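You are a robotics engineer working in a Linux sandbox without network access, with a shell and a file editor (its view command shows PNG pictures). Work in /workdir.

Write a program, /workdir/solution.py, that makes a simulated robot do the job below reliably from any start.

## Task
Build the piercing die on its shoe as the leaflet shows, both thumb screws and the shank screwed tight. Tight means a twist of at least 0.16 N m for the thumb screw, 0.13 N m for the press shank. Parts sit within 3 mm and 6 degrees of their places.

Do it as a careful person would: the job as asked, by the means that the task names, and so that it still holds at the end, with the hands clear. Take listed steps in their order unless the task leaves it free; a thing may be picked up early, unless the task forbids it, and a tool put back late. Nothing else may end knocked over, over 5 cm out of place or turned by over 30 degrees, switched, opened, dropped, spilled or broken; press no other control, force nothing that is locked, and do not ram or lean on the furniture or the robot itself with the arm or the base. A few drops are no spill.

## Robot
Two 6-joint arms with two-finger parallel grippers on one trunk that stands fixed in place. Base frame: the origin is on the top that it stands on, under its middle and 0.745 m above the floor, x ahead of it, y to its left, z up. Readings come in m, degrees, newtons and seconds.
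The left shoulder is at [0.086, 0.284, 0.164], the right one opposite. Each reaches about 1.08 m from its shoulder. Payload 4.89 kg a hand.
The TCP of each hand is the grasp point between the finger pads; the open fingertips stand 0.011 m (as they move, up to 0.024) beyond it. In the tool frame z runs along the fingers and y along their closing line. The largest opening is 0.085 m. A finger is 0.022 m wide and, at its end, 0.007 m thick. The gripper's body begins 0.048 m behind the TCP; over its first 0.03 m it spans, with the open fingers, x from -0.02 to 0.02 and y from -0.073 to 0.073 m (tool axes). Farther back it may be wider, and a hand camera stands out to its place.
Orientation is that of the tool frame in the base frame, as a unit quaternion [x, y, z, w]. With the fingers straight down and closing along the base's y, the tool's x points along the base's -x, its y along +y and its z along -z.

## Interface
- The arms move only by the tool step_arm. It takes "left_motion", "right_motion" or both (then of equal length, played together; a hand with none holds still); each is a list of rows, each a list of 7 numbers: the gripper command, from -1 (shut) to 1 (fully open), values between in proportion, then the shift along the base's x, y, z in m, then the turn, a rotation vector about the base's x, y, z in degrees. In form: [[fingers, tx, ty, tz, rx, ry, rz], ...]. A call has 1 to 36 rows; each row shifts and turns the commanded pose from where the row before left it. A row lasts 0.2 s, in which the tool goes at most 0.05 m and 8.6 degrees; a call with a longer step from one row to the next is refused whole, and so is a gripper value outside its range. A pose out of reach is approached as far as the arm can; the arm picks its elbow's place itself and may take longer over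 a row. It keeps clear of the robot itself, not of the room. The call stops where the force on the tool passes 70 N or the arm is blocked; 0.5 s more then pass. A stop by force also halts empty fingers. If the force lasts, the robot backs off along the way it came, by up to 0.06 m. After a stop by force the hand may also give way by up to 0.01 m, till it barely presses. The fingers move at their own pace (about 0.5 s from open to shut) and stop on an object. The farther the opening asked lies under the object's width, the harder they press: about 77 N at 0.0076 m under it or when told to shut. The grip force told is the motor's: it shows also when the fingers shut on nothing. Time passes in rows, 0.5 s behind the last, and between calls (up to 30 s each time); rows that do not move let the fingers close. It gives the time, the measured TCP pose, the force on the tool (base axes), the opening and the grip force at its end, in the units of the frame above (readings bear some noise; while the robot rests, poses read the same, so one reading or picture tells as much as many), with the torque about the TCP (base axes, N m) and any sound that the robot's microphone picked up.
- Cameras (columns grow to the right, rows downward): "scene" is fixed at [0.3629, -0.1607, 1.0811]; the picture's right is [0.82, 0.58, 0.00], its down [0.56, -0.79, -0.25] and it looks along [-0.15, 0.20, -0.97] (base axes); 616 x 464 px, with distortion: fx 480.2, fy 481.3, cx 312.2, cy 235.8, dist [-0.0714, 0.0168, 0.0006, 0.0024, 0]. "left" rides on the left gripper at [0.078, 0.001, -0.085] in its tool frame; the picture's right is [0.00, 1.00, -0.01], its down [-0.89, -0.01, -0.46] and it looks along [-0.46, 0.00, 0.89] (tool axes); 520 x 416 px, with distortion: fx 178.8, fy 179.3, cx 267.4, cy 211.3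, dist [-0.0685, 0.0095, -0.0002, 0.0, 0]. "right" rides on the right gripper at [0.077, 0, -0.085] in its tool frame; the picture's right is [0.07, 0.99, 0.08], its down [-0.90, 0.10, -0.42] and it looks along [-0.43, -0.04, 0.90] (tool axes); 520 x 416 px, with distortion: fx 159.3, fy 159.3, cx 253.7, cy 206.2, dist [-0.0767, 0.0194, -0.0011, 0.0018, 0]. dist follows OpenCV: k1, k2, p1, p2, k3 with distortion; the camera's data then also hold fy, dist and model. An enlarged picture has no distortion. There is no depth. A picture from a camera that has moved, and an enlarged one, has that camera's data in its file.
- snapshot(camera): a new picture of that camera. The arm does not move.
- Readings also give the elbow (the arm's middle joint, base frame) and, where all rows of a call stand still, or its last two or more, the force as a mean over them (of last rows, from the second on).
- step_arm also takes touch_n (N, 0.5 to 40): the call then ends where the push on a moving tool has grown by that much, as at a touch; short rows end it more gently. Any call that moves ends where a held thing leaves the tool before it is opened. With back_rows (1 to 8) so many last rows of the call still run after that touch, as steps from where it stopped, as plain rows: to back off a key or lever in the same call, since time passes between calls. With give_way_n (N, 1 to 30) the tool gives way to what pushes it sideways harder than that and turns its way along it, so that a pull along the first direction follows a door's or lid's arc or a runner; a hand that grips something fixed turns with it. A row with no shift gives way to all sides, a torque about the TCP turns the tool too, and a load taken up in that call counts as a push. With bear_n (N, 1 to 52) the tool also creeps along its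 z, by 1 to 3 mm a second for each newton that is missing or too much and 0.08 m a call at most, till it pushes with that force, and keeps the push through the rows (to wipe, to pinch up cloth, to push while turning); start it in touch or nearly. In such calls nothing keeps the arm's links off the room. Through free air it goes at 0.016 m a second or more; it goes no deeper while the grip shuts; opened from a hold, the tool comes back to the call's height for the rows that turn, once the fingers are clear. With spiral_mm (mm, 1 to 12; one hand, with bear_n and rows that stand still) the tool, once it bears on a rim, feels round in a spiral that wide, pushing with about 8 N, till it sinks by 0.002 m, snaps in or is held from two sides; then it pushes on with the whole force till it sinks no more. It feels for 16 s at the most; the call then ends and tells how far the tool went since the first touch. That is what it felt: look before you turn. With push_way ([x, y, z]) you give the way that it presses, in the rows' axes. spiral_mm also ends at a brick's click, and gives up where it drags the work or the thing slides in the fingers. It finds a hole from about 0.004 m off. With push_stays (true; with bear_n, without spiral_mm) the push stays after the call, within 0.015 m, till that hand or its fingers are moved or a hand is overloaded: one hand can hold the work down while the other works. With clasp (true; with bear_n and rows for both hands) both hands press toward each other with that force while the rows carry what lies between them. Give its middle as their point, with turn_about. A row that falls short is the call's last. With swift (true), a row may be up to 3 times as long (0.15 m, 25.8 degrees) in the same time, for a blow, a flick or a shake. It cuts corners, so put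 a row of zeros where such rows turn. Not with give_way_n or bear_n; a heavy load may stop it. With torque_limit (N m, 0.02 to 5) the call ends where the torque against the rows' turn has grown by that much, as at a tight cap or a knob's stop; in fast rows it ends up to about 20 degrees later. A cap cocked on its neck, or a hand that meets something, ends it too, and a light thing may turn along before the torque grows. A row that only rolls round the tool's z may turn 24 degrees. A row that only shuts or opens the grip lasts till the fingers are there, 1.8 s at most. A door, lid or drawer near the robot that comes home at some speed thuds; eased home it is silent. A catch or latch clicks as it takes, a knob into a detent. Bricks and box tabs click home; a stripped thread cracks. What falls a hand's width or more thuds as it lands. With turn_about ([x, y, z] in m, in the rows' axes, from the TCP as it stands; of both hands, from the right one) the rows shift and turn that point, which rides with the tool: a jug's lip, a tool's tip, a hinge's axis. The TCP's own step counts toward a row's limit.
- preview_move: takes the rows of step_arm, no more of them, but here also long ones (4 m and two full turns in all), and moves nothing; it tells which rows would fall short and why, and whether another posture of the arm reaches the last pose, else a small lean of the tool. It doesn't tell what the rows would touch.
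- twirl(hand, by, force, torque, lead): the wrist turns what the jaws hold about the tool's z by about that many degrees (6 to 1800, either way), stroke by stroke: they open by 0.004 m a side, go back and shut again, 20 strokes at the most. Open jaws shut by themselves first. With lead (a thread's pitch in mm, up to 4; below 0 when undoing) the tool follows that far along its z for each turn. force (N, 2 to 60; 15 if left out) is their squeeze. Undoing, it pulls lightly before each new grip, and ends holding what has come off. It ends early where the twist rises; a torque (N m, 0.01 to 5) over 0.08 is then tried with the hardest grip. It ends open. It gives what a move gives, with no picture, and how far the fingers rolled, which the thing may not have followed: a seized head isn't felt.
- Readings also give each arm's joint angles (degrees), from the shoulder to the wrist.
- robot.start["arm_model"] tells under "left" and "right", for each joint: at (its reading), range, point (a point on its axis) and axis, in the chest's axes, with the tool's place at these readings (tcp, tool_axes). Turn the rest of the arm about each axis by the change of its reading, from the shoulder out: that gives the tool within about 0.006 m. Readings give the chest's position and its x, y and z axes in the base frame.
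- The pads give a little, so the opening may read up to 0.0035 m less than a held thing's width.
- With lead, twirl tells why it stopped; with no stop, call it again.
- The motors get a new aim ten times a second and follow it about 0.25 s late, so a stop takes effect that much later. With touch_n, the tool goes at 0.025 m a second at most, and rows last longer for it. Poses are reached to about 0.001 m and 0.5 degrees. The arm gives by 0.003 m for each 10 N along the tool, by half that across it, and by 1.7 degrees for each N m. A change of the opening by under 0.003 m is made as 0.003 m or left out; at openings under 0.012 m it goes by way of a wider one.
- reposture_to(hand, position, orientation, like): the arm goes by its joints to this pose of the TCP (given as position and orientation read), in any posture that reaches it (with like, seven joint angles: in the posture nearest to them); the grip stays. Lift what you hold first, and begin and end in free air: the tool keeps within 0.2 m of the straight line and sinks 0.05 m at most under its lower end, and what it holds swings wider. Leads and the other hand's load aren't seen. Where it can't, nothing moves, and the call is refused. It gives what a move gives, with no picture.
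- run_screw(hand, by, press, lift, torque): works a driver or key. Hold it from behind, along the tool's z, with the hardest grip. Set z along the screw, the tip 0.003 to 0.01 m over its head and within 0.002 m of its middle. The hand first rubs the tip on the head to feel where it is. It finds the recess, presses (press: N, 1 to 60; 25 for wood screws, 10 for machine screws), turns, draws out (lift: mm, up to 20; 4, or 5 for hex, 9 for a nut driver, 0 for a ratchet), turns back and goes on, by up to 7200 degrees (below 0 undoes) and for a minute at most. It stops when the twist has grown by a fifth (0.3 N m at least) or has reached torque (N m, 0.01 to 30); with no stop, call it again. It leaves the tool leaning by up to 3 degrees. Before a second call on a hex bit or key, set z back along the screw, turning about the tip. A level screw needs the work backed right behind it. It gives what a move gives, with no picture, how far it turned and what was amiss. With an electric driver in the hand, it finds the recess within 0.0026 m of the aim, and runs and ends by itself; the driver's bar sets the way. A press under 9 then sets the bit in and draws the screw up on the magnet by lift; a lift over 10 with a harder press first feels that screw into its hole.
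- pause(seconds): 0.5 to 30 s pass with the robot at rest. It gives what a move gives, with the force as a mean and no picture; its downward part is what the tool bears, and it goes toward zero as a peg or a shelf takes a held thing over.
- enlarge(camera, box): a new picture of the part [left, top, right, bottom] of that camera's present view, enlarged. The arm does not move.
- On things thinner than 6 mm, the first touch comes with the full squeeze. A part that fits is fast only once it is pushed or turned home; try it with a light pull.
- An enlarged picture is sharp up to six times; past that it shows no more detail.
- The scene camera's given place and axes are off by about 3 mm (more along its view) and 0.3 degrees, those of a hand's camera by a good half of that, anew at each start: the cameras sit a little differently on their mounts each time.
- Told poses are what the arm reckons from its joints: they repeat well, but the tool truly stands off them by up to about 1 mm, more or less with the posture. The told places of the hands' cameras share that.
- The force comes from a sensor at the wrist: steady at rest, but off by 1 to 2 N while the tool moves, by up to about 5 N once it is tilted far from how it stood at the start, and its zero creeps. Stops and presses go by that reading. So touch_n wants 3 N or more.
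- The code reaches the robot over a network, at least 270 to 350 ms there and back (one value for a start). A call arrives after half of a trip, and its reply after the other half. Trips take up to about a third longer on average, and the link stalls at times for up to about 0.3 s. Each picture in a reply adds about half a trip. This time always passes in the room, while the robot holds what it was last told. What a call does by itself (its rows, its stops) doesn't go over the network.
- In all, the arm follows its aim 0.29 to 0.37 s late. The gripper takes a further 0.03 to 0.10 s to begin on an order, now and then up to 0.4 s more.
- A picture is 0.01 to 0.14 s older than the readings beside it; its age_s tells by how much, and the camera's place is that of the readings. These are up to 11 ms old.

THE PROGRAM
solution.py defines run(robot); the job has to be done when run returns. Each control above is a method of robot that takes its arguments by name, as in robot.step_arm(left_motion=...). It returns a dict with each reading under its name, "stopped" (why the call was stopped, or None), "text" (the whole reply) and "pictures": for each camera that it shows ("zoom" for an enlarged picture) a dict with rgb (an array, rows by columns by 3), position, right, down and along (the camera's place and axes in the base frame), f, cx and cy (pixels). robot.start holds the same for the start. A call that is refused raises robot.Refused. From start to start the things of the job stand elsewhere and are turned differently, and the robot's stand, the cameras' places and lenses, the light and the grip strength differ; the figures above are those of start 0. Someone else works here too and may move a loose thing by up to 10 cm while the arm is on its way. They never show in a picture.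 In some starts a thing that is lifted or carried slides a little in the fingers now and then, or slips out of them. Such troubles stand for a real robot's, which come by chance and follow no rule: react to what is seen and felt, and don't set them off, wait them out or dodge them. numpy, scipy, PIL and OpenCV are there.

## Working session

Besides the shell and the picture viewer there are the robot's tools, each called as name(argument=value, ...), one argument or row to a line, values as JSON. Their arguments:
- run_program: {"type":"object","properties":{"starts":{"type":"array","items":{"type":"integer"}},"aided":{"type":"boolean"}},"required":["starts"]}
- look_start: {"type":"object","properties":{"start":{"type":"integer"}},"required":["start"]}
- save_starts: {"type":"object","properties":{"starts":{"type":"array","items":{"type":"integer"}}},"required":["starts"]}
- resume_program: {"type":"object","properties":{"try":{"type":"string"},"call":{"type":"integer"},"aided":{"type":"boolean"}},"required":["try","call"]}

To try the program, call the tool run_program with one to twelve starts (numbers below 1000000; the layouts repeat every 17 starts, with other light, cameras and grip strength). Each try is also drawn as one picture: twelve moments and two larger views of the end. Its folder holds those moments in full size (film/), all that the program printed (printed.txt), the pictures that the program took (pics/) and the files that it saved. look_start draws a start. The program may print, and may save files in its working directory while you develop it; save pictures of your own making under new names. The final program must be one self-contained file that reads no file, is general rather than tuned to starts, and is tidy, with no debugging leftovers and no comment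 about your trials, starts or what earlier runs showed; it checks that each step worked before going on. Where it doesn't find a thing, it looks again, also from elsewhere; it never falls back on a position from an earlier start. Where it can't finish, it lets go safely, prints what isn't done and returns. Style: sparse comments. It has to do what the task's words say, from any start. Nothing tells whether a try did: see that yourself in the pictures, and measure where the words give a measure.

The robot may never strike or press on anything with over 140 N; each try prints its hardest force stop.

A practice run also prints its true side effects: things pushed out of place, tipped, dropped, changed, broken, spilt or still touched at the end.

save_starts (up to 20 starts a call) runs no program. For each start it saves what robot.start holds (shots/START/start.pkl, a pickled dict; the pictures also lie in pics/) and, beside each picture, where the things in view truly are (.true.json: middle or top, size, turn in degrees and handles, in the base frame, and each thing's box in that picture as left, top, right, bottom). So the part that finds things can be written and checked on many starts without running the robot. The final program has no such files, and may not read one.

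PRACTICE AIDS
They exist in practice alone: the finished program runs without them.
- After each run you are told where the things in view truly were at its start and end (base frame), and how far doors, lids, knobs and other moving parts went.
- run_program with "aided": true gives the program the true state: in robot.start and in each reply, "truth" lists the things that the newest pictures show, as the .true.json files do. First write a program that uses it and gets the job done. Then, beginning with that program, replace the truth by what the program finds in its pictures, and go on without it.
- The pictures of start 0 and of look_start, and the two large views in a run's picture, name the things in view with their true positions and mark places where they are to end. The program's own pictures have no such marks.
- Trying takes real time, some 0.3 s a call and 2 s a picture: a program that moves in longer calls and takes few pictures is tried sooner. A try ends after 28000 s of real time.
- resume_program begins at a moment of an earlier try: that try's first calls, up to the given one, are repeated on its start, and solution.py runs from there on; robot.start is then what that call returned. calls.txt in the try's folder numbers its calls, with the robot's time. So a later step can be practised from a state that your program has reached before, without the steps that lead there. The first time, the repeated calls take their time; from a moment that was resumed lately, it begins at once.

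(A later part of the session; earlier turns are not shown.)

```bash
cd /workdir && wc -l dev/src/*.py dev/*.py && ls runs
```

```text
    60 dev/src/a_parts.py
   168 dev/src/b_vision.py
   207 dev/src/c_find.py
   193 dev/src/d_arm.py
   120 dev/src/e_move.py
   271 dev/src/f_job.py
    10 dev/build.py
    44 dev/cal0.py
    39 dev/det0.py
    17 dev/det1.py
    10 dev/dims.py
    87 dev/hooks.py
    37 dev/lib0.py
  1019 dev/main.py
    14 dev/montage.py
    20 dev/o2.py
    16 dev/ortho.py
    17 dev/reachmap.py
    64 dev/survey_collect.py
    12 dev/tile.py
    15 dev/truth.py
  2440 total
002_start1
003_start11
004_start11
005_start11
006_start0
006_start1
006_start2
006_start3
006_start4
006_start5
006_start6
006_start7
006_start8
007_start11
007_start6
008_start4
009_start0
009_start11
009_start2
```

```bash
cd /workdir && cut -c1-260 runs/009_start0/log.txt | head -120
```

```text
      TRUTH guide pillar [0.225, -0.335, 0.052] yaw 137.0 tilt 0 [0.001, 0.104]
      TRUTH die button [0.204, -0.139, 0.006] yaw 107.0 tilt 0 [-0.005, 0.018]
      TRUTH spacer ring [0.274, 0.027, 0.004] yaw 89.0 tilt 0 [-0.005, 0.012]
      TRUTH die spring [0.266, -0.054, 0.013] yaw 86.0 tilt 0 [-0.005, 0.031]
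      TRUTH piercing punch [0.235, 0.193, 0.03] yaw 38.0 tilt 0 [0.001, 0.06]
      TRUTH guide pillar [0.231, -0.278, 0.052] yaw -24.0 tilt 0 [0.001, 0.104]
      TRUTH die button [0.086, 0.227, 0.006] yaw 70.0 tilt 0 [-0.005, 0.018]
      TRUTH spacer ring [0.317, 0.09, 0.004] yaw 50.0 tilt 0 [-0.005, 0.012]
      TRUTH die spring [0.014, 0.281, 0.013] yaw 112.0 tilt 0 [-0.005, 0.031]
      TRUTH piercing punch [0.28, 0.177, 0.03] yaw 177.0 tilt 0 [0.001, 0.06]
      TRUTH gauge pin [0.237, -0.221, 0.015] yaw -24.0 tilt 0 [0.001, 0.029]
      TRUTH gauge pin [0.278, -0.283, 0.015] yaw 180.0 tilt 0 [0.001, 0.029]
      TRUTH gauge pin [0.284, -0.226, 0.015] yaw 7.0 tilt 0 [0.001, 0.029]
      TRUTH stripper plate [0.08, -0.141, 0.02] yaw -51.0 tilt 0 [0.016, 0.024]
      TRUTH punch plate [-0.025, -0.177, 0.021] yaw -80.0 tilt 0 [0.016, 0.026]
      TRUTH top plate [0.024, 0.179, 0.002] yaw 120.0 tilt 0 [-0.005, 0.008]
> find_shoe right [real 0]
  #1 preview_move l n7 g85.0 d[-111.4, -219.9, 9.7] w[0.0, 0.0, -19.9]  ->  every row is in reach
  #2 step_arm l n8 g85.0 d[-111.4, -219.9, 9.7] w[0.0, 0.0, -19.9]  -> t3 p[408.9, 150.7, 300.4] lean[-0.1, 0.2] F[0.4, 0.7, 0.9] T[-0.1, 0.06, -0.02] o85.1/0 
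  #3 step_arm l n16 g85.0 d[-244.4, 88.7, 399.6] w[-0.2, -0.1, -0.2]  -> t7 p[163.8, 239.2, 699.0] lean[0.2, -0.3] F[0.3, 0.1, 0.5] T[-0.02, 0.04, 0.01] o85.1/0 
  #4 preview_move r n12 g85.0 d[-312.9, 235.4, -100.2] w[0.0, 0.0, 90.0]  ->  every row is in reach
  #5 step_arm r n13 g85.0 d[-312.9, 235.4, -100.2] w[0.0, 0.0, 90.0]  -> t11 p[219.8, 60.5, 219.8] lean[0.2, -0.1] F[0.0, 0.2, -0.5] T[-0.03, -0.01, 0.01] o85.1/0 
  #6 enlarge  {'camera': 'right', 'box': [162, 5, 443, 230]} ->  PIC1 
> calibrate right [real 12]
> feel_shoe right [real 12]
  #7 preview_move r n5 g0.0 d[-27.3, -52.3, -153.0] w[0.1, 0.2, -0.0]  ->  every row is in reach
  #8 step_arm r n6 g0.0 d[-27.3, -52.3, -153.0] w[0.1, 0.2, -0.0]  -> t18 p[192.7, 7.1, 67.1] lean[-0.3, 0.0] F[-0.2, 0.5, -0.1] T[-0.07, -0.01, 0.02] o0.0/55 
  #9 step_arm r n2 g0.0 d[0.0, 0.0, 0.0] w[0.0, 0.0, 0.0]  -> t20 p[192.7, 7.2, 67.3] lean[-0.3, 0.0] F[0.2, 0.2, 0.3] T[-0.03, 0.03, 0.02] o0.0/56 
  #10 step_arm r n36 g0.0 d[0.0, 0.0, -35.1] w[0.0, 0.0, 0.0] {'touch_n': 4} -> t24 p[192.9, 7.6, 49.2] lean[-0.3, 0.0] F[0.6, -0.3, 0.2] T[0.04, 0.09, 0.01] o0.0/56 stopped in row 20 (right hand): the force on the tool changed by as much as was asked; the com
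  #11 pause  {'seconds': 0.5} -> t26 p[192.9, 7.6, 49.2] lean[-0.3, 0.0] F[0.8, -0.4, 0.4] T[0.05, 0.1, 0.02] o0.0/55 
  #12 step_arm r n2 g0.0 d[0.0, 0.0, 30.0] w[0.0, 0.0, 0.0]  -> t27 p[192.8, 7.4, 78.9] lean[-0.3, 0.0] F[-0.1, -0.6, -0.4] T[0.09, -0.01, -0.01] o0.0/56 
< feel_shoe 0.0254
  #13 step_arm r n3 g85.0 d[-34.2, 21.6, 36.5] w[-0.0, -0.3, -0.0]  -> t29 p[158.0, 29.3, 115.9] lean[0.2, 0.0] F[0.4, -0.1, -0.4] T[0.02, 0.05, -0.01] o84.8/0 
  #14 enlarge  {'camera': 'right', 'box': [152, 62, 403, 263]} ->  PIC2 
  #15 preview_move r n8 g85.0 d[-60.0, 14.7, 79.5] w[-0.0, 0.2, 60.0]  ->  every row is in reach
  #16 step_arm r n9 g85.0 d[-60.0, 14.7, 79.5] w[-0.0, 0.2, 60.0]  -> t34 p[98.5, 43.7, 195.0] lean[-0.2, -0.3] F[0.4, -0.3, -0.1] T[0.05, 0.04, -0.01] o84.8/0 
  #17 enlarge  {'camera': 'right', 'box': [175, 51, 360, 199]} ->  PIC3 
  #18 preview_move r n8 g85.0 d[34.2, -49.7, -59.6] w[0.3, -0.2, 60.1]  ->  every row is in reach
  #19 step_arm r n9 g85.0 d[34.2, -49.7, -59.6] w[0.3, -0.2, 60.1]  -> t38 p[132.4, -5.2, 136.3] lean[-0.4, 0.2] F[-0.1, 0.3, 0.0] T[-0.04, 0.01, 0.01] o84.8/0 
  #20 enlarge  {'camera': 'right', 'box': [150, 60, 383, 247]} ->  PIC4 
  #21 preview_move r n23 g85.0 d[86.9, 49.2, -0.9] w[-0.5, -0.3, -180.1]  ->  every row is in reach
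  #22 step_arm r n24 g85.0 d[86.9, 49.2, -0.9] w[-0.5, -0.3, -180.1]  -> t46 p[219.5, 43.8, 135.6] lean[-0.5, 0.1] F[-0.3, 0.1, -0.5] T[-0.04, -0.05, 0.01] o84.8/0 
  #23 enlarge  {'camera': 'right', 'box': [131, 7, 405, 226]} ->  PIC5 
  #24 preview_move r n10 g85.0 d[-35.1, -65.4, 19.8] w[-0.4, -0.5, -80.0]  ->  every row is in reach
  #25 step_arm r n11 g85.0 d[-35.1, -65.4, 19.8] w[-0.4, -0.5, -80.0]  -> t51 p[184.5, -21.9, 155.7] lean[0.0, 0.0] F[0.2, 0.1, -0.3] T[-0.01, 0.03, 0.0] o84.8/0 
  #26 enlarge  {'camera': 'right', 'box': [155, 45, 393, 235]} ->  PIC6 
< shoe <shoe [156.3, 6.9, 25.4] yaw88.8 up[0.0, 0.0, 1.0]> mm 0.000953189571281605 fix [ 0.0015 -0.0014 -0.0018  0.0012  0.0007  0.0003]
> survey right [real 42]
  #27 preview_move r n18 g85.0 d[85.5, 91.9, 74.3] w[0.0, 0.0, 140.1]  ->  every row is in reach
  #28 step_arm r n19 g85.0 d[85.5, 91.9, 74.3] w[0.0, 0.0, 140.1]  -> t58 p[270.0, 70.3, 229.7] lean[0.2, 0.0] F[0.1, 0.6, -0.5] T[-0.1, 0.01, -0.01] o84.8/0 
  #29 enlarge  {'camera': 'right', 'box': [144, 30, 407, 241]} ->  PIC7 
> update [PIC7] [ 0.07 -0.15] [0.45 0.23] [real 46]
< update None
< loose 1 4 spring(266,-53) ring(318,89) ring(275,27) button(204,-138)
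  #30 preview_move r n7 g85.0 d[10.0, 249.7, 0.3] w[-0.0, 0.2, -0.2]  ->  every row is in reach
  #31 step_arm r n8 g85.0 d[10.0, 249.7, 0.3] w[-0.0, 0.2, -0.2]  -> t63 p[279.8, 319.7, 229.7] lean[-0.1, 0.2] F[-0.4, 0.1, -0.1] T[-0.03, -0.08, 0.01] o84.8/0 
  #32 enlarge  {'camera': 'right', 'box': [151, 39, 408, 244]} ->  PIC8 
> update [PIC7, PIC8] [0.07 0.11] [0.45 0.49] [real 52]
< update None
< loose 2 10 spring(266,-53) ring(318,89) ring(275,27) screw(254,247) screw(254,247) shank(295,293) button(86,228) button(204,-138) punch(280,177) punch(280,177)
  #33 step_arm l n24 g85.0 d[-208.6, 361.4, 1.1] w[-0.1, 0.0, 179.8]  -> t69 p[268.9, 424.5, 698.9] lean[0.0, -0.1] F[0.9, -0.2, 0.8] T[0.0, 0.12, -0.01] o85.1/0 left hand out of reach, approached as far as the arm can: row 8 (row 8: the arm would meet the oth
! survey TROUBLE the left arm did not arrive (it fell short)
Traceback (most recent call last):
  File "solution.py", line 1103, in run
    try: _run(_R)
         ~~~~^^^^
  File "solution.py", line 1019, in run
    Job(robot).build()
    ~~~~~~~~~~~~~~~~^^
  File "solution.py", line 1012, in build
    self.survey(arm)
    ~~~~~~~~~~~^^^^^
  File "solution.py", line 1079, in f
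    try: r=g(self,*a,**k)
           ~^^^^^^^^^^^^^
  File "solution.py", line 861, in survey
    mover.visit(arm, goal)
    ~~~~~~~~~~~^^^^^^^^^^^
  File "solution.py", line 736, in visit
    self.bring_in(arm, goal[:2])
    ~~~~~~~~~~~~~^^^^^^^^^^^^^^^
  File "solution.py", line 699, in bring_in
    self.swing(self.other(arm), self.way_for(arm, xy)[0])
    ~~~~~~~~~~^^^^^^^^^^^^^^^^^^^^^^^^^^^^^^^^^^^^^^^^^^^
  File "solution.py", line 693, in swing
    arm.follow(arm.trace([arm.pose, arm.facing(angle, 0.16, 0.7)]))
    ~~~~~~~~~~^^^^^^^^^^^^^^^^^^^^^^^^^^^^^^^^^^^^^^^^^^^^^^^^^^^^^
  File "solution.py", line 589, in follow
    raise Trouble(f"the {self.name} arm did not arrive ({stopped or 'it fell short'})")
<run_path>.Trouble: the left arm did not arrive (it fell short)

END real 57 sim 69
```

```bash
cd /workdir && cat dev/src/a_parts.py dev/src/b_vision.py
```

```text
"""Builds the piercing die on its shoe, in the order of the leaflet."""
from dataclasses import dataclass, field

import cv2
import numpy as np
from scipy.optimize import least_squares
from scipy.spatial.transform import Rotation

UP = np.array([0.0, 0.0, 1.0])


class Trouble(Exception):
    """A step did not work."""


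# ---------------------------------------------------------------- the kit


@dataclass(frozen=True)
class Kind:
    """A part in drawing units (about a millimetre; the true scale is measured on the shoe)."""

    name: str
    colour: str
    width: float
    height: float
    length: float = 0  # 0 for round parts
    rims: tuple = ()  # circles seen from above: x, y, radius, depth under the top
    grip: float = 0  # how far the fingertips reach under the top
    stem: tuple = None  # width and length of a thinner lower end
    twist: float = 0  # N m that count as tight


def pair(x, radius, y=0, depth=1):
    return (x, y, radius, depth), (-x, y, radius, depth)


PILLAR_X, SCREW_X, PUNCH_X = 68.4, 46.3, 25.1
PIN_SEATS = ((0, 38.2), (43.4, -38.2), (-43.4, -38.2))

SHOE = Kind("shoe", "grey", 107.6, 32, 195.4,
            pair(PILLAR_X, 8.6, depth=0.7) + pair(PUNCH_X, 11.8, depth=0.5) + tuple((*p, 4.6, 0.7) for p in PIN_SEATS))
RACK = Kind("rack", "wood", 100, 19.5, 180)
PIN = Kind("gauge pin", "black", 13, 30, rims=((0, 0, 6.3, 0.3),), grip=14, stem=(8, 12))
BUTTON = Kind("die button", "brass", 22, 24, rims=((0, 0, 10.5, 0.5), (0, 0, 4.8, 0.8)), grip=9.5)
PILLAR = Kind("guide pillar", "steel", 16, 108, rims=((0, 0, 6, 0), (0, 0, 8, 2)), grip=28)
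RING = Kind("spacer ring", "black", 25, 18, rims=((0, 0, 12.3, 0.2), (0, 0, 8.4, 1)), grip=11)
STRIPPER = Kind("stripper plate", "green", 44, 8, 172, pair(PILLAR_X, 8.3) + pair(PUNCH_X, 5.1), grip=7)
SPRING = Kind("die spring", "red", 32, 38, rims=((0, 0, 15.8, 0.2), (0, 0, 8.4, 1)), grip=22)
PUNCH_PLATE = Kind("punch plate", "steel", 44, 10, 172,
                   pair(PILLAR_X, 8.9, depth=0.5) + pair(SCREW_X, 3.7, depth=0.5) + pair(PUNCH_X, 5.3, depth=0.5), grip=9)
PUNCH = Kind("piercing punch", "steel", 14, 62, rims=((0, 0, 6.3, 0.2),), grip=6, stem=(9, 54))
TOP_PLATE = Kind("top plate", "blue", 44, 14, 116, pair(SCREW_X, 3.5) + ((0, 0, 6.2, 1),), grip=10.5)
SCREW = Kind("thumb screw", "black", 24, 39.5, rims=((0, 0, 11.7, 0.2),), grip=9, stem=(6, 22), twist=0.16)
SHANK = Kind("press shank", "steel", 24, 50, rims=((0, 0, 10.5, 0), (0, 0, 12, 1.5)), grip=20, stem=(12, 7), twist=0.13)

KIT = {PIN: 3, BUTTON: 2, PILLAR: 2, RING: 2, STRIPPER: 1, SPRING: 2, PUNCH_PLATE: 1, PUNCH: 2, TOP_PLATE: 1, SCREW: 2,
       SHANK: 1}


# ---------------------------------------------------------------- pictures


def turn(degrees):
    return Rotation.from_euler("z", degrees, degrees=True).as_matrix()


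def wrap(angle, period=360.0):
    return (angle + period / 2) % period - period / 2


def unit(v):
    return v / (np.linalg.norm(v, axis=-1, keepdims=True) + 1e-12)


class View:
    """An enlarged picture. `fix` corrects the told camera pose: shift and turn in camera axes."""

    def __init__(self, picture, fix, hulls=()):
        self.rgb = cv2.GaussianBlur(picture["rgb"].astype(np.float32), (0, 0), 0.8)
        self.log = np.log(self.rgb + 25)
        self.told_place = np.array(picture["position"], float)
        self.told_axes = np.array([picture[k] for k in ("right", "down", "along")], float)
        self.f = picture["f"]
        self.centre = np.array([picture["cx"], picture["cy"]])
        self.correct(fix)
        self.free = np.zeros(self.rgb.shape[:2], np.float32)
        self.free[2:-2, 2:-2] = 1
        for hull in hulls:
            self.hide(hull)

    def correct(self, fix):
        self.place = self.told_place + fix[:3] @ self.told_axes
        self.axes = Rotation.from_rotvec(fix[3:]).as_matrix() @ self.told_axes

    def hide(self, points):
        corners = np.clip(self.project(points), -20000, 20000).astype(np.int32)
        cv2.fillConvexPoly(self.free, cv2.convexHull(corners), 0)

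    def project(self, points):
        local = (points - self.place) @ self.axes.T
        return local[..., :2] / np.maximum(local[..., 2:], 0.005) * self.f + self.centre

    def laid_flat(self, image, corner, step, shape):
        lens = np.array([[self.f, 0, self.centre[0]], [0, self.f, self.centre[1]], [0, 0, 1]])
        grid = np.column_stack([(0, step, 0), (step, 0, 0), corner - self.place])
        return cv2.warpPerspective(image, lens @ self.axes @ grid, shape[::-1], flags=cv2.INTER_LINEAR | cv2.WARP_INVERSE_MAP)

    def pixel(self, point):
        return float((point - self.place) @ self.axes[2]) / self.f

    def sees(self, points):
        return sample(self.free, self.project(np.atleast_2d(points))[None])[0] > 0.99


def sample(image, pixels):
    return cv2.remap(image, np.clip(pixels, -9, 9999).astype(np.float32), None, cv2.INTER_LINEAR)


# Edges are arrays of rows [point, tangent].
def circle(x, y, radius, z=0.0, count=48):
    a = np.arange(count) * 2 * np.pi / count
    c, s, o = np.cos(a), np.sin(a), np.zeros(count)
    return np.column_stack([x + radius * c, y + radius * s, z + o, -s, c, o])


def line(a, b, count):
    a, b = np.array(a, float), np.array(b, float)
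    t = (np.arange(count)[:, None] + 0.5) / count
    return np.hstack([a + t * (b - a), np.tile(unit(b - a), (count, 1))])


def placed(edges, origin, axes, scale=1.0):
    return np.hstack([origin + scale * edges[:, :3] @ axes.T, edges[:, 3:] @ axes.T])


class Plane:
    """The pictures laid onto a level plane: mean colour and mean edge direction per cell."""

    def __init__(self, views, z, low, high, step):
        self.low, self.step, self.z = np.array(low, float), step, z
        x, y = (np.arange(low[i], high[i], step) for i in (0, 1))
        self.xy = np.stack(np.meshgrid(x, y, indexing="ij"), -1)
        total = np.zeros((len(x), len(y), 5), np.float32)
        weights = np.zeros((len(x), len(y)), np.float32)
        for view in views:
            free = cv2.erode(view.laid_flat(view.free, (x[0], y[0], z), step, weights.shape), np.ones((5, 5))) > 0.99
            if not free.any():
                continue
            column, row, columns, rows = cv2.boundingRect(free.astype(np.uint8))
            part = np.s_[row:row + rows, column:column + columns]
            blurred = cv2.GaussianBlur(view.log, (0, 0), max(0.4 * step * view.f / (view.place[2] - z), 0.3))
            log = view.laid_flat(blurred, (x[row], y[column], z), step, (rows, columns))
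            gx, gy = (cv2.Sobel(log, cv2.CV_32F, i, 1 - i) / 8 for i in (0, 1))
            xx, yy, xy = (np.einsum("ijk,ijk->ij", a, b) / 3 for a, b in ((gx, gx), (gy, gy), (gx, gy)))
            norm = xx + yy + 0.03**2
            aside = (x[part[0], None] - view.place[0]) ** 2 + (y[part[1]] - view.place[1]) ** 2
            weight = free[part] / (1 + aside / (view.place[2] - z) ** 2).astype(np.float32) ** 4
            total[part] += weight[..., None] * np.dstack([log, (xx - yy) / norm, 2 * xy / norm])
            weights[part] += weight
        total /= weights[..., None] + 1e-6
        self.seen = weights > 0
        self.log = total[..., :3]
        self.fields = [np.ascontiguousarray(total[..., i]) for i in (3, 4)]

    def gather(self, field, points, values):
        """At each cell, the mean of `values` times the field at these offsets."""
        cells = points[:, :2] / self.step
        half = int(np.abs(cells).max()) + 2
        kernel = np.zeros((2 * half + 1, 2 * half + 1), np.float32)
        whole = np.floor(cells).astype(int)
        for corner in ((0, 0), (0, 1), (1, 0), (1, 1)):
            share = np.prod(1 - np.abs(cells - whole - corner), axis=1)
            np.add.at(kernel, tuple((whole + corner + half).T), share * values)
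        return cv2.filter2D(field, -1, kernel / len(points), borderType=cv2.BORDER_CONSTANT)

    def match(self, edges):
        tx, ty = edges[:, 3], edges[:, 4]
        return self.gather(self.fields[0], edges, ty * ty - tx * tx) + self.gather(self.fields[1], edges, -2 * tx * ty)


def find_edges(view, edges, band):
    """For each model point, the strongest picture edge across it within `band` metres."""
    pixels = view.project(edges[:, :3])
    along = unit(view.project(edges[:, :3] + 1e-4 * edges[:, 3:]) - pixels)
    normal = along[:, ::-1] * [1, -1]
    reach = max(band / view.pixel(edges[:, :3].mean(0)), 1.5)
    offsets = np.arange(-np.ceil(reach) - 1, np.ceil(reach) + 1.1, 0.5)
    across = pixels[:, None] + offsets[:, None] * normal[:, None]
    profile = sum(sample(view.rgb, across + k * along[:, None]) for k in (-1.5, 0, 1.5)) / 3
    profile /= profile.mean(1, keepdims=True) + 25
    slope = np.sqrt(((profile[:, 2:] - profile[:, :-2]) ** 2).mean(2))
    before, here, after = slope[:, :-2], slope[:, 1:-1], slope[:, 2:]
    offsets = offsets[2:-2]
    peaks = here * ((here >= before) & (here >= after))
    best = np.arange(len(edges)), (np.sqrt(peaks) * np.exp(-0.7 * (offsets / reach) ** 2)).argmax(1)
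    bend = np.minimum(before[best] - 2 * here[best] + after[best], -1e-9)
    shift = offsets[best[1]] + np.clip(0.25 * (before[best] - after[best]) / bend, -0.5, 0.5)
    free = sample(view.free, across).min(1) > 0.99
    weight = free * peaks[best] ** 2 / (peaks[best] ** 2 + 0.025**2)
    return pixels + shift[:, None] * normal, normal, weight, free


def fit(views, model, start, spread, bands=(0.0015, 0.0008, 0.0005)):
    """Fits `model(parameters, view) -> edges` to the pictures; `spread` is how far each may stray.

    Returns the parameters and the share of the visible edges that the pictures bear out."""
    start, spread = np.array(start, float), np.array(spread, float)
    change = np.zeros(len(start))
    for band in bands:
        found = [find_edges(view, model(start + change * spread, view), band) for view in views]
        weight, free = (np.concatenate([f[i] for f in found]) for i in (2, 3))

        def misses(c):
            return np.concatenate([((view.project(model(start + c * spread, view)[:, :3]) - f[0]) * f[1]).sum(1)
                                   for view, f in zip(views, found)])

        miss = misses(change)
        slopes = np.column_stack([(misses(change + 0.01 * e) - miss) / 0.01 for e in np.eye(len(start))])
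        step = np.zeros(len(start))
        for soft in (4, 2, 1, 0.7, 0.7, 0.7):
            w = 0.25 * weight / (1 + ((miss + slopes @ step) / soft) ** 2)
            step = -np.linalg.solve(slopes.T * w @ slopes + np.eye(len(start)), slopes.T @ (w * miss) + change)
        change += step
    support = weight * np.exp(-0.5 * (miss + slopes @ step) ** 2)
    return start + change * spread, float(support.sum() / max(free.sum(), 0.3 * len(free)))
```

```bash
cd /workdir && cat dev/src/c_find.py dev/src/d_arm.py
```

```text
# ---------------------------------------------------------------- finding things


@dataclass(eq=False)
class Thing:
    """A part: the middle of its top face and its axes (x along a plate, z out of the top)."""

    kind: Kind
    top: np.ndarray
    axes: np.ndarray = field(default_factory=lambda: np.eye(3))

    @property
    def yaw(self):
        return np.degrees(np.arctan2(self.axes[1, 0], self.axes[0, 0]))

    def at(self, points):
        return self.top + np.asarray(points) @ self.axes.T

    def local(self, points):
        return (points - self.top) @ self.axes


def corners(kind, z=0.0):
    return np.array([[-1, -1, 1], [1, -1, 1], [1, 1, 1], [-1, 1, 1]]) * [kind.length / 2, kind.width / 2, z]


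def outline(kind, z=0.0):
    if not kind.length:
        return circle(0, 0, kind.width / 2, z, 24)
    c = corners(kind, z)
    return np.vstack([line(c[i - 1], c[i], int(np.linalg.norm(c[i] - c[i - 1]) / 2.5)) for i in range(4)])


def top_edges(kind):
    rims = [circle(x, y, radius, -depth) for x, y, radius, depth in kind.rims]
    return np.vstack(rims + [outline(kind)] * bool(kind.length))


def bore(kind):
    return kind.rims[1][2] if kind in (BUTTON, RING, SPRING) else 0


def face_points(kind):
    if kind.length:
        x, y = 0.45 * kind.length, 0.4 * kind.width
        return np.vstack([line((-x, side * y, 0), (x, side * y, 0), 20) for side in (-1, 1)])
    return circle(0, 0, (kind.width / 2 + bore(kind)) / 2, 0, 16)


def ramp(value, zero, one):
    return np.clip((value - zero) / (one - zero), 0, 1)


def likeness(colour, log):
    """How well white-balanced log colours fit a named colour, from 0 to 1."""
    warm, yellow, light = log[..., 0] - log[..., 1], log[..., 1] - log[..., 2], log.mean(-1)
    neutral = ramp(np.hypot(warm - 0.02, yellow - 0.02), 0.17, 0.09)
    return {
        "red": lambda: ramp(warm, 0.33, 0.48),
        "green": lambda: ramp(warm, -0.08, -0.18) * ramp(yellow, -0.1, 0.02),
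        "blue": lambda: ramp(warm + yellow, -0.15, -0.33) * ramp(yellow, 0.0, -0.1),
        "brass": lambda: np.maximum(ramp(yellow, 0.1, 0.3), ramp(light, 0.5, 0.7)) * ramp(warm, 0.5, 0.35),
        "wood": lambda: ramp(warm + yellow, 0.15, 0.3) * ramp(light, -0.25, -0.05),
        "black": lambda: neutral * ramp(light, 0.45, 0.2),
        "steel": lambda: np.maximum(neutral, ramp(light, 0.6, 0.75)) * ramp(light, -0.25, -0.03),
        "grey": lambda: neutral,
    }[colour]().astype(np.float32)


class Bench:
    """What is known of the bench: the shoe, the racks, the parts that lie about and those built in."""

    SLOTS = np.array([(x, y, 0) for x in (-60, 0, 60) for y in (-25, 0, 25)])
    RACKED = {PILLAR: 114, PIN: 36, SCREW: 45.5, SHANK: 64, PUNCH: 68}
    STAND = 0.02

    def __init__(self):
        self.mm = 0.00096
        self.white = np.zeros(3)
        self.shoe = None
        self.racks, self.loose, self.built = [], [], []

    @property
    def level(self):
        return self.shoe.top[2] - SHOE.height * self.mm

    def things(self):
        return [self.shoe] * (self.shoe is not None) + self.racks + self.loose + self.built

    def rest_height(self, kind):
        if kind in self.RACKED:
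            return self.level + self.RACKED[kind] * self.mm
        return self.level + kind.height * self.mm + self.STAND * (kind in (STRIPPER, PUNCH_PLATE))

    def edges(self, thing):
        return placed(top_edges(thing.kind), thing.top, thing.axes, self.mm)

    def skin(self, thing):
        heights = np.linspace(0, -thing.kind.height, int(thing.kind.height / 12) + 2)
        return thing.at(np.vstack([outline(thing.kind, z)[:, :3] for z in heights]) * self.mm)

    def covers(self, thing, xy, margin=0.0):
        d = np.abs((xy - thing.top[:2]) @ thing.axes[:2, :2])
        half = np.array([thing.kind.length or thing.kind.width, thing.kind.width]) * self.mm / 2
        return (d < half + margin).all(-1)

    def search(self, views, kind, z, low, high, yaws=None, scales=(1.0,), count=1, allowed=None, tinted=True, step=None):
        """The best matches of a kind's top face at height z, as (score, thing, scale)."""
        if kind.length and yaws is None:
            rough = self.search(views, kind, z, low, high, np.arange(0, 180, 4.0), scales, count + 4, allowed, tinted, 0.0032)
            fine = [self.search(views, kind, z, t.top[:2] - 0.005, t.top[:2] + 0.005, t.yaw + np.arange(-3, 3.1, 1.5))[0]
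                    for score, t, _ in rough if score > 0.2]
            return sorted(fine, key=lambda match: -match[0])[:count]
        step = step or (0.0016 if kind.length else 0.0008)
        pad = (kind.length or kind.width) * 0.6 * self.mm + 0.004
        plane = Plane(views, z, np.array(low) - pad, np.array(high) + pad, step)
        tint = likeness(kind.colour, plane.log - self.white) if tinted else plane.seen.astype(np.float32)
        seen = plane.seen.astype(np.float32)
        options = [(yaw, scale) for yaw in (yaws if kind.length else [0.0]) for scale in scales]
        best, choice = np.zeros(seen.shape), np.zeros(seen.shape, int)
        for i, (yaw, scale) in enumerate(options):
            edges, face = (placed(e, 0, turn(yaw), self.mm * scale) for e in (top_edges(kind), face_points(kind)))
            visible = np.maximum(plane.gather(seen, face, 1), 0.6)
            score = plane.match(edges) / visible * ramp(plane.gather(tint * seen, face, 1) / visible, 0.2, 0.75)
            choice[score > best] = i
            best = np.maximum(best, score)
        if bore(kind):
            light = np.ascontiguousarray(plane.log.mean(2))
            inside = plane.gather(light, circle(0, 0, bore(kind) * 0.5 * self.mm), 1)
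            best *= ramp(plane.gather(light, face, 1) - inside, 0.02, 0.15)
        best *= ((plane.xy >= low) & (plane.xy <= high)).all(2)
        if allowed:
            best *= allowed(plane.xy)
        found = []
        for _ in range(count):
            cell = np.unravel_index(best.argmax(), best.shape)
            yaw, scale = options[choice[cell]]
            found.append((best[cell], Thing(kind, np.r_[plane.xy[cell], z], turn(yaw)), scale))
            best[self.covers(found[-1][1], plane.xy, kind.width * self.mm * 0.2)] = 0
        return found

    def refine(self, views, thing, rise=0.0002, bands=(0.0015, 0.0008, 0.0005)):
        """Fits a level part; its height may stray by about `rise`."""
        def moved(p):
            return Thing(thing.kind, p[:3], turn(p[3]))

        spread = [0.003, 0.003, rise, 2.0 if thing.kind.length else 0.001]
        p, support = fit(views, lambda p, _: self.edges(moved(p)), [*thing.top, thing.yaw], spread, bands)
        return moved(p), support

    def find_near(self, views, thing, reach, rise=0.0002):
        """The thing as the pictures show it within `reach` of where it should be, or None."""
        yaws = thing.yaw + np.arange(-6, 6.1, 1.5) if thing.kind.length else None
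        score, found, _ = self.search(views, thing.kind, thing.top[2], thing.top[:2] - reach, thing.top[:2] + reach, yaws)[0]
        if score < 0.35:
            return None
        found, support = self.refine(views, found, rise)
        return found if support > 0.3 else None

    def open_bench(self, xy):
        local = (xy - self.shoe.top[:2]) @ self.shoe.axes[:2, :2]
        free = (local[..., 1] > -0.25) & (np.linalg.norm(xy, axis=-1) > 0.058)
        for base in BASES.values():
            free &= np.linalg.norm(xy - base, axis=-1) > 0.085
        for thing in [self.shoe] + self.racks:
            free &= ~self.covers(thing, xy)
        return free

    def in_slots(self, xy):
        slots = [slot[:2] for rack in self.racks for slot in rack.at(self.SLOTS * self.mm)]
        return np.any([np.linalg.norm(xy - slot, axis=-1) < 0.006 for slot in slots], axis=0)

    def update(self, views, low, high):
        """Brings the racks and the loose parts up to date, as far as the pictures show this area."""
        def merged(old, matches, count, rise):
            new = [self.refine(views, t, rise, (0.002, 0.001))[0] for score, t, _ in matches if score > 0.45]
            unseen = [t for t in old if not self.in_view(views, t, low, high)]
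            apart = {t: min([np.linalg.norm(t.top - n.top) for n in new], default=1) for t in unseen}
            return (new + sorted((t for t in unseen if apart[t] > 0.012), key=apart.get, reverse=True))[:count]

        old, self.racks = self.racks, []
        matches = self.search(views, RACK, self.rest_height(RACK), low, high, count=2, allowed=self.open_bench)
        self.racks = merged(old, matches, 2, 0.002)
        old, self.loose = self.loose, []
        for kind in sorted(KIT, key=lambda k: (not k.length, -k.width)):
            count = KIT[kind] - sum(t.kind is kind for t in self.built)
            if not count or (kind in self.RACKED and not self.racks):
                continue

            def allowed(xy):
                free = self.in_slots(xy) if kind in self.RACKED else self.open_bench(xy)
                for other in self.loose:
                    free &= ~self.covers(other, xy)
                return free

            areas = [(r.top[:2] - 0.08, r.top[:2] + 0.08) for r in self.racks] if kind in self.RACKED else [(low, high)]
            matches = [m for area in areas for m in self.search(views, kind, self.rest_height(kind), *area, count=count, allowed=allowed)]
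            matches.sort(key=lambda match: -match[0])
            rise = 0.001 if kind in (STRIPPER, PUNCH_PLATE) else 0.0002
            self.loose += merged([t for t in old if t.kind is kind], matches, count, rise)

    def in_view(self, views, thing, low, high):
        inside = (thing.top[:2] > low).all() and (thing.top[:2] < high).all()
        rim = thing.at(outline(thing.kind)[:, :3] * self.mm * 1.15)
        return inside and any(v.sees(rim).all() and unit(v.place - thing.top)[2] > 0.8 for v in views)


# ---------------------------------------------------------------- arms

BASES = {"right": np.array([0.06, -0.42]), "left": np.array([0.06, 0.42])}
SHOULDER_Z, UPPER_ARM, FOREARM, WRIST, SIDE_OFFSET, HAND = 0.164, 0.427, 0.392, 0.1, 0.134, 0.242
DOWN = np.diag([-1.0, 1.0, -1.0])
WIDEST = 0.085


def tip_reach(opening):
    """How far the fingertips stand beyond the TCP."""
    return 0.024 - 0.053 * (1 - np.sqrt(1 - (opening / 0.114 - 0.087) ** 2))


def hand_boxes(opening):
    """Fingers, body and (last) camera as boxes (low, high) in the tool frame."""
    tip, y = tip_reach(opening), opening / 2
    fingers = [((-0.011, y, tip - 0.012), (0.011, y + 0.008, tip)),
               ((-0.011, y, tip - 0.038), (0.011, y + 0.014, tip - 0.012)),
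               ((-0.02, y + 0.004, -0.048), (0.02, y + 0.034, tip - 0.038))]
    mirrored = [((a[0], -b[1], a[2]), (b[0], -a[1], b[2])) for a, b in fingers]
    body = [((-0.02, -0.073, -0.08), (0.02, 0.073, -0.048)), ((-0.04, -0.045, -0.2), (0.04, 0.045, -0.07))]
    return np.array(fingers + mirrored + body + [((0.04, -0.025, -0.13), (0.105, 0.025, -0.068))])


def box_corners(box):
    return np.array([[box[i][0], box[j][1], box[k][2]] for i in (0, 1) for j in (0, 1) for k in (0, 1)])


def tool_axes(pose):
    """A pose is [x, y, z, yaw, pitch]: fingers down, turned by yaw, then pitched about the closing line."""
    return turn(pose[3]) @ DOWN @ Rotation.from_euler("y", pose[4], degrees=True).as_matrix()


def hand_gap(pose, opening, points, load=None):
    """The least distance from the hand and the box of its load to the points; below 0 where they lie inside."""
    local = (points[np.linalg.norm(points[:, :2] - pose[:2], axis=1) < 0.17] - pose[:3]) @ tool_axes(pose)
    if not len(local):
        return 0.1
    boxes = hand_boxes(opening) if load is None else np.vstack([hand_boxes(opening), [load]])
    outside = np.maximum(boxes[:, 0] - local[:, None], local[:, None] - boxes[:, 1])
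    return float((np.linalg.norm(np.maximum(outside, 0), axis=2) + np.minimum(outside.max(2), 0)).min())


class Arm:
    def __init__(self, robot, name, readings):
        self.robot, self.name, self.readings = robot, name, readings
        self.base = BASES[name]
        self.side = 1 if name == "right" else -1
        self.asked = WIDEST
        self.fix = np.zeros(6)
        self.lens = robot.start["pictures"][name]
        self.eye = (self.lens["position"] - self.position) @ self.axes
        self.eye_axes = np.array([self.lens[k] for k in ("right", "down", "along")]) @ self.axes

    def reading(self, what):
        return np.array(self.readings[f"{self.name}_{what}"], float)

    @property
    def position(self):
        return self.reading("position")

    @property
    def axes(self):
        return Rotation.from_quat(self.reading("orientation")).as_matrix()

    @property
    def opening(self):
        return float(self.reading("opening"))

    @property
    def pose(self):
        joints, axes = self.reading("joint angles"), self.axes
        rough = self.side * (joints[0] - joints[6])
        yaw = rough + wrap(np.degrees(np.arctan2(-axes[0, 1], axes[1, 1])) - rough)
        return np.r_[self.position, yaw, np.degrees(np.arcsin(axes[2, 0]))]

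    def call(self, control, **arguments):
        reply = getattr(self.robot, control)(**arguments)
        self.readings.update({k: v for k, v in reply.items() if k.startswith(("left_", "right_"))})
        return reply

    # Polar poses are [bearing, distance, z, yaw, pitch] about the arm's base; bearings grow toward the other arm.
    def polar(self, pose):
        x, y = pose[:2] - self.base
        return np.r_[np.degrees(np.arctan2(self.side * y, x)), np.hypot(x, y), pose[2:]]

    def cartesian(self, polar):
        a = np.radians(polar[0])
        return np.r_[self.base + polar[1] * np.array([np.cos(a), self.side * np.sin(a)]), polar[2:]]

    def facing(self, swing, reach, z):
        """The pose with the first joint at `swing` and the last one centred."""
        bearing = swing + np.degrees(np.arctan2(SIDE_OFFSET, reach))
        return self.cartesian([bearing, np.hypot(reach, SIDE_OFFSET), z, self.side * swing, 0])

    def posture(self, pose):
        """The first joint's angle, the wrist's reach, and points along the upper arm's axis; None if out of reach."""
        along = tool_axes(pose)[:, 2]
        bearing, distance, z = self.polar(pose[:3] - HAND * along)
        if distance <= SIDE_OFFSET:
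            return None
        swing = bearing - np.degrees(np.arcsin(SIDE_OFFSET / distance))
        ahead, aside, _ = (turn(self.side * swing) * [1, self.side, 1]).T
        reach = np.sqrt(distance**2 - SIDE_OFFSET**2)
        wrist = np.array([reach, z - SHOULDER_Z]) - WRIST * unit(np.array([-along[2], along @ ahead]))
        span = np.linalg.norm(wrist)
        if not 0.12 < span < UPPER_ARM + FOREARM - 0.004:
            return None
        lean = np.arctan2(*wrist) - np.arccos((UPPER_ARM**2 + span**2 - FOREARM**2) / (2 * UPPER_ARM * span))
        shoulder = np.r_[self.base, SHOULDER_Z] + 0.14 * aside
        upper = UPPER_ARM * (np.sin(lean) * ahead + np.cos(lean) * UP)
        return swing, reach, shoulder + np.linspace(0, 1, 9)[:, None] * upper

    def trace(self, waypoints):
        """Poses a row apart along arcs about the base."""
        poses = []
        for a, b in zip(waypoints, waypoints[1:]):
            a, b = self.polar(a), self.polar(b)
            d = np.abs(b - a)
            length = np.linalg.norm([np.radians(d[0]) * max(a[1], b[1]), d[1], d[2]])
            count = int(np.ceil(max(length / 0.04, d[0] / 8, np.hypot(d[3], d[4]) / 8) - 0.01))
            poses += [self.cartesian(a + (b - a) * (i + 1) / count) for i in range(count)]
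        return poses or [waypoints[-1]]

    def row(self, shift=(0, 0, 0), spin=(0, 0, 0)):
        return [float(v) for v in (2 * np.clip(self.asked / WIDEST, 0, 1) - 1, *shift, *spin)]

    def rows(self, poses, split=True):
        rows, position, axes = [], self.position, self.axes
        for pose in poses:
            shift = pose[:3] - position
            spin = Rotation.from_matrix(tool_axes(pose) @ axes.T).as_rotvec(degrees=True)
            count = int(max(np.linalg.norm(shift) / 0.048, np.linalg.norm(spin) / 8.5)) + 1 if split else 1
            rows += [self.row(shift / count, spin / count)] * count
            position, axes = pose[:3], tool_axes(pose)
        return rows

    def play(self, rows, **options):
        """Runs the rows; returns why they were stopped, or None."""
        for i in range(0, len(rows), 36):
            stopped = self.call("step_arm", **{f"{self.name}_motion": rows[i:i + 36]}, **options)["stopped"]
            if stopped:
                return stopped
        return None

    def can_follow(self, poses):
        chosen = np.unique(np.linspace(0, len(poses) - 1, 36).round().astype(int))
        rows = self.rows([poses[i] for i in chosen], split=False)
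        return "fall short" not in self.robot.preview_move(**{f"{self.name}_motion": rows})["text"]

    def follow(self, poses):
        stopped = self.play(self.rows(poses) + [self.row()])
        if stopped or np.linalg.norm(self.position - poses[-1][:3]) > 0.005:
            raise Trouble(f"the {self.name} arm did not arrive ({stopped or 'it fell short'})")

    def settle(self, pose, lever=0.03):
        """Trims the pose until a point `lever` beyond the TCP stands where it should."""
        for _ in range(4):
            lean = lever * (tool_axes(pose) - self.axes)
            if np.linalg.norm(pose[:3] - self.position + lean[:, 2]) < 0.0003 and np.abs(lean).max() < 0.0004:
                break
            self.follow([pose])

    def slide(self, rise, pace=0.005, **options):
        count = int(abs(rise) / pace) + 1
        return self.play([self.row(UP * rise / count)] * count, **options)

    def jaws(self, opening):
        self.asked = opening
        self.play([self.row()] * 2)

    def look(self, points):
        """An enlarged picture of these points from the hand's camera."""
        lens, axes = self.lens, self.axes
        local = ((points - self.position) @ axes - self.eye) @ self.eye_axes.T
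        local = np.column_stack([np.clip(local[:, :2] / np.maximum(local[:, 2:], 0.01), -1.5, 1.5), np.ones(len(local))])
        matrix = np.array([[lens["f"], 0, lens["cx"]], [0, lens.get("fy", lens["f"]), lens["cy"]], [0, 0, 1]])
        pixels = cv2.projectPoints(local, np.zeros(3), np.zeros(3), matrix, np.array(lens.get("dist", np.zeros(5)), float))[0][:, 0]
        size = np.array(lens["rgb"].shape[1::-1])
        low, high = np.clip(pixels.min(0), 0, size), np.clip(pixels.max(0), 0, size)
        half = size * np.clip(((high - low) / size).max(), 0.2, 1) / 2
        middle = np.clip((low + high) / 2, half, size - half)
        box = [int(round(v)) for v in (*(middle - half), *(middle + half))]
        picture = self.robot.enlarge(camera=self.name, box=box)["pictures"]["zoom"]
        boxes = hand_boxes(self.opening)[:-1] + [[-0.0007], [0.0007]]
        hulls = [self.position + np.maximum(box_corners(b), [-1, -1, -0.085]) @ axes.T for b in boxes]
        return View(picture, self.fix, hulls)


def around(point, radius):
    return circle(point[0], point[1], radius, point[2], 12)[:, :3]
```

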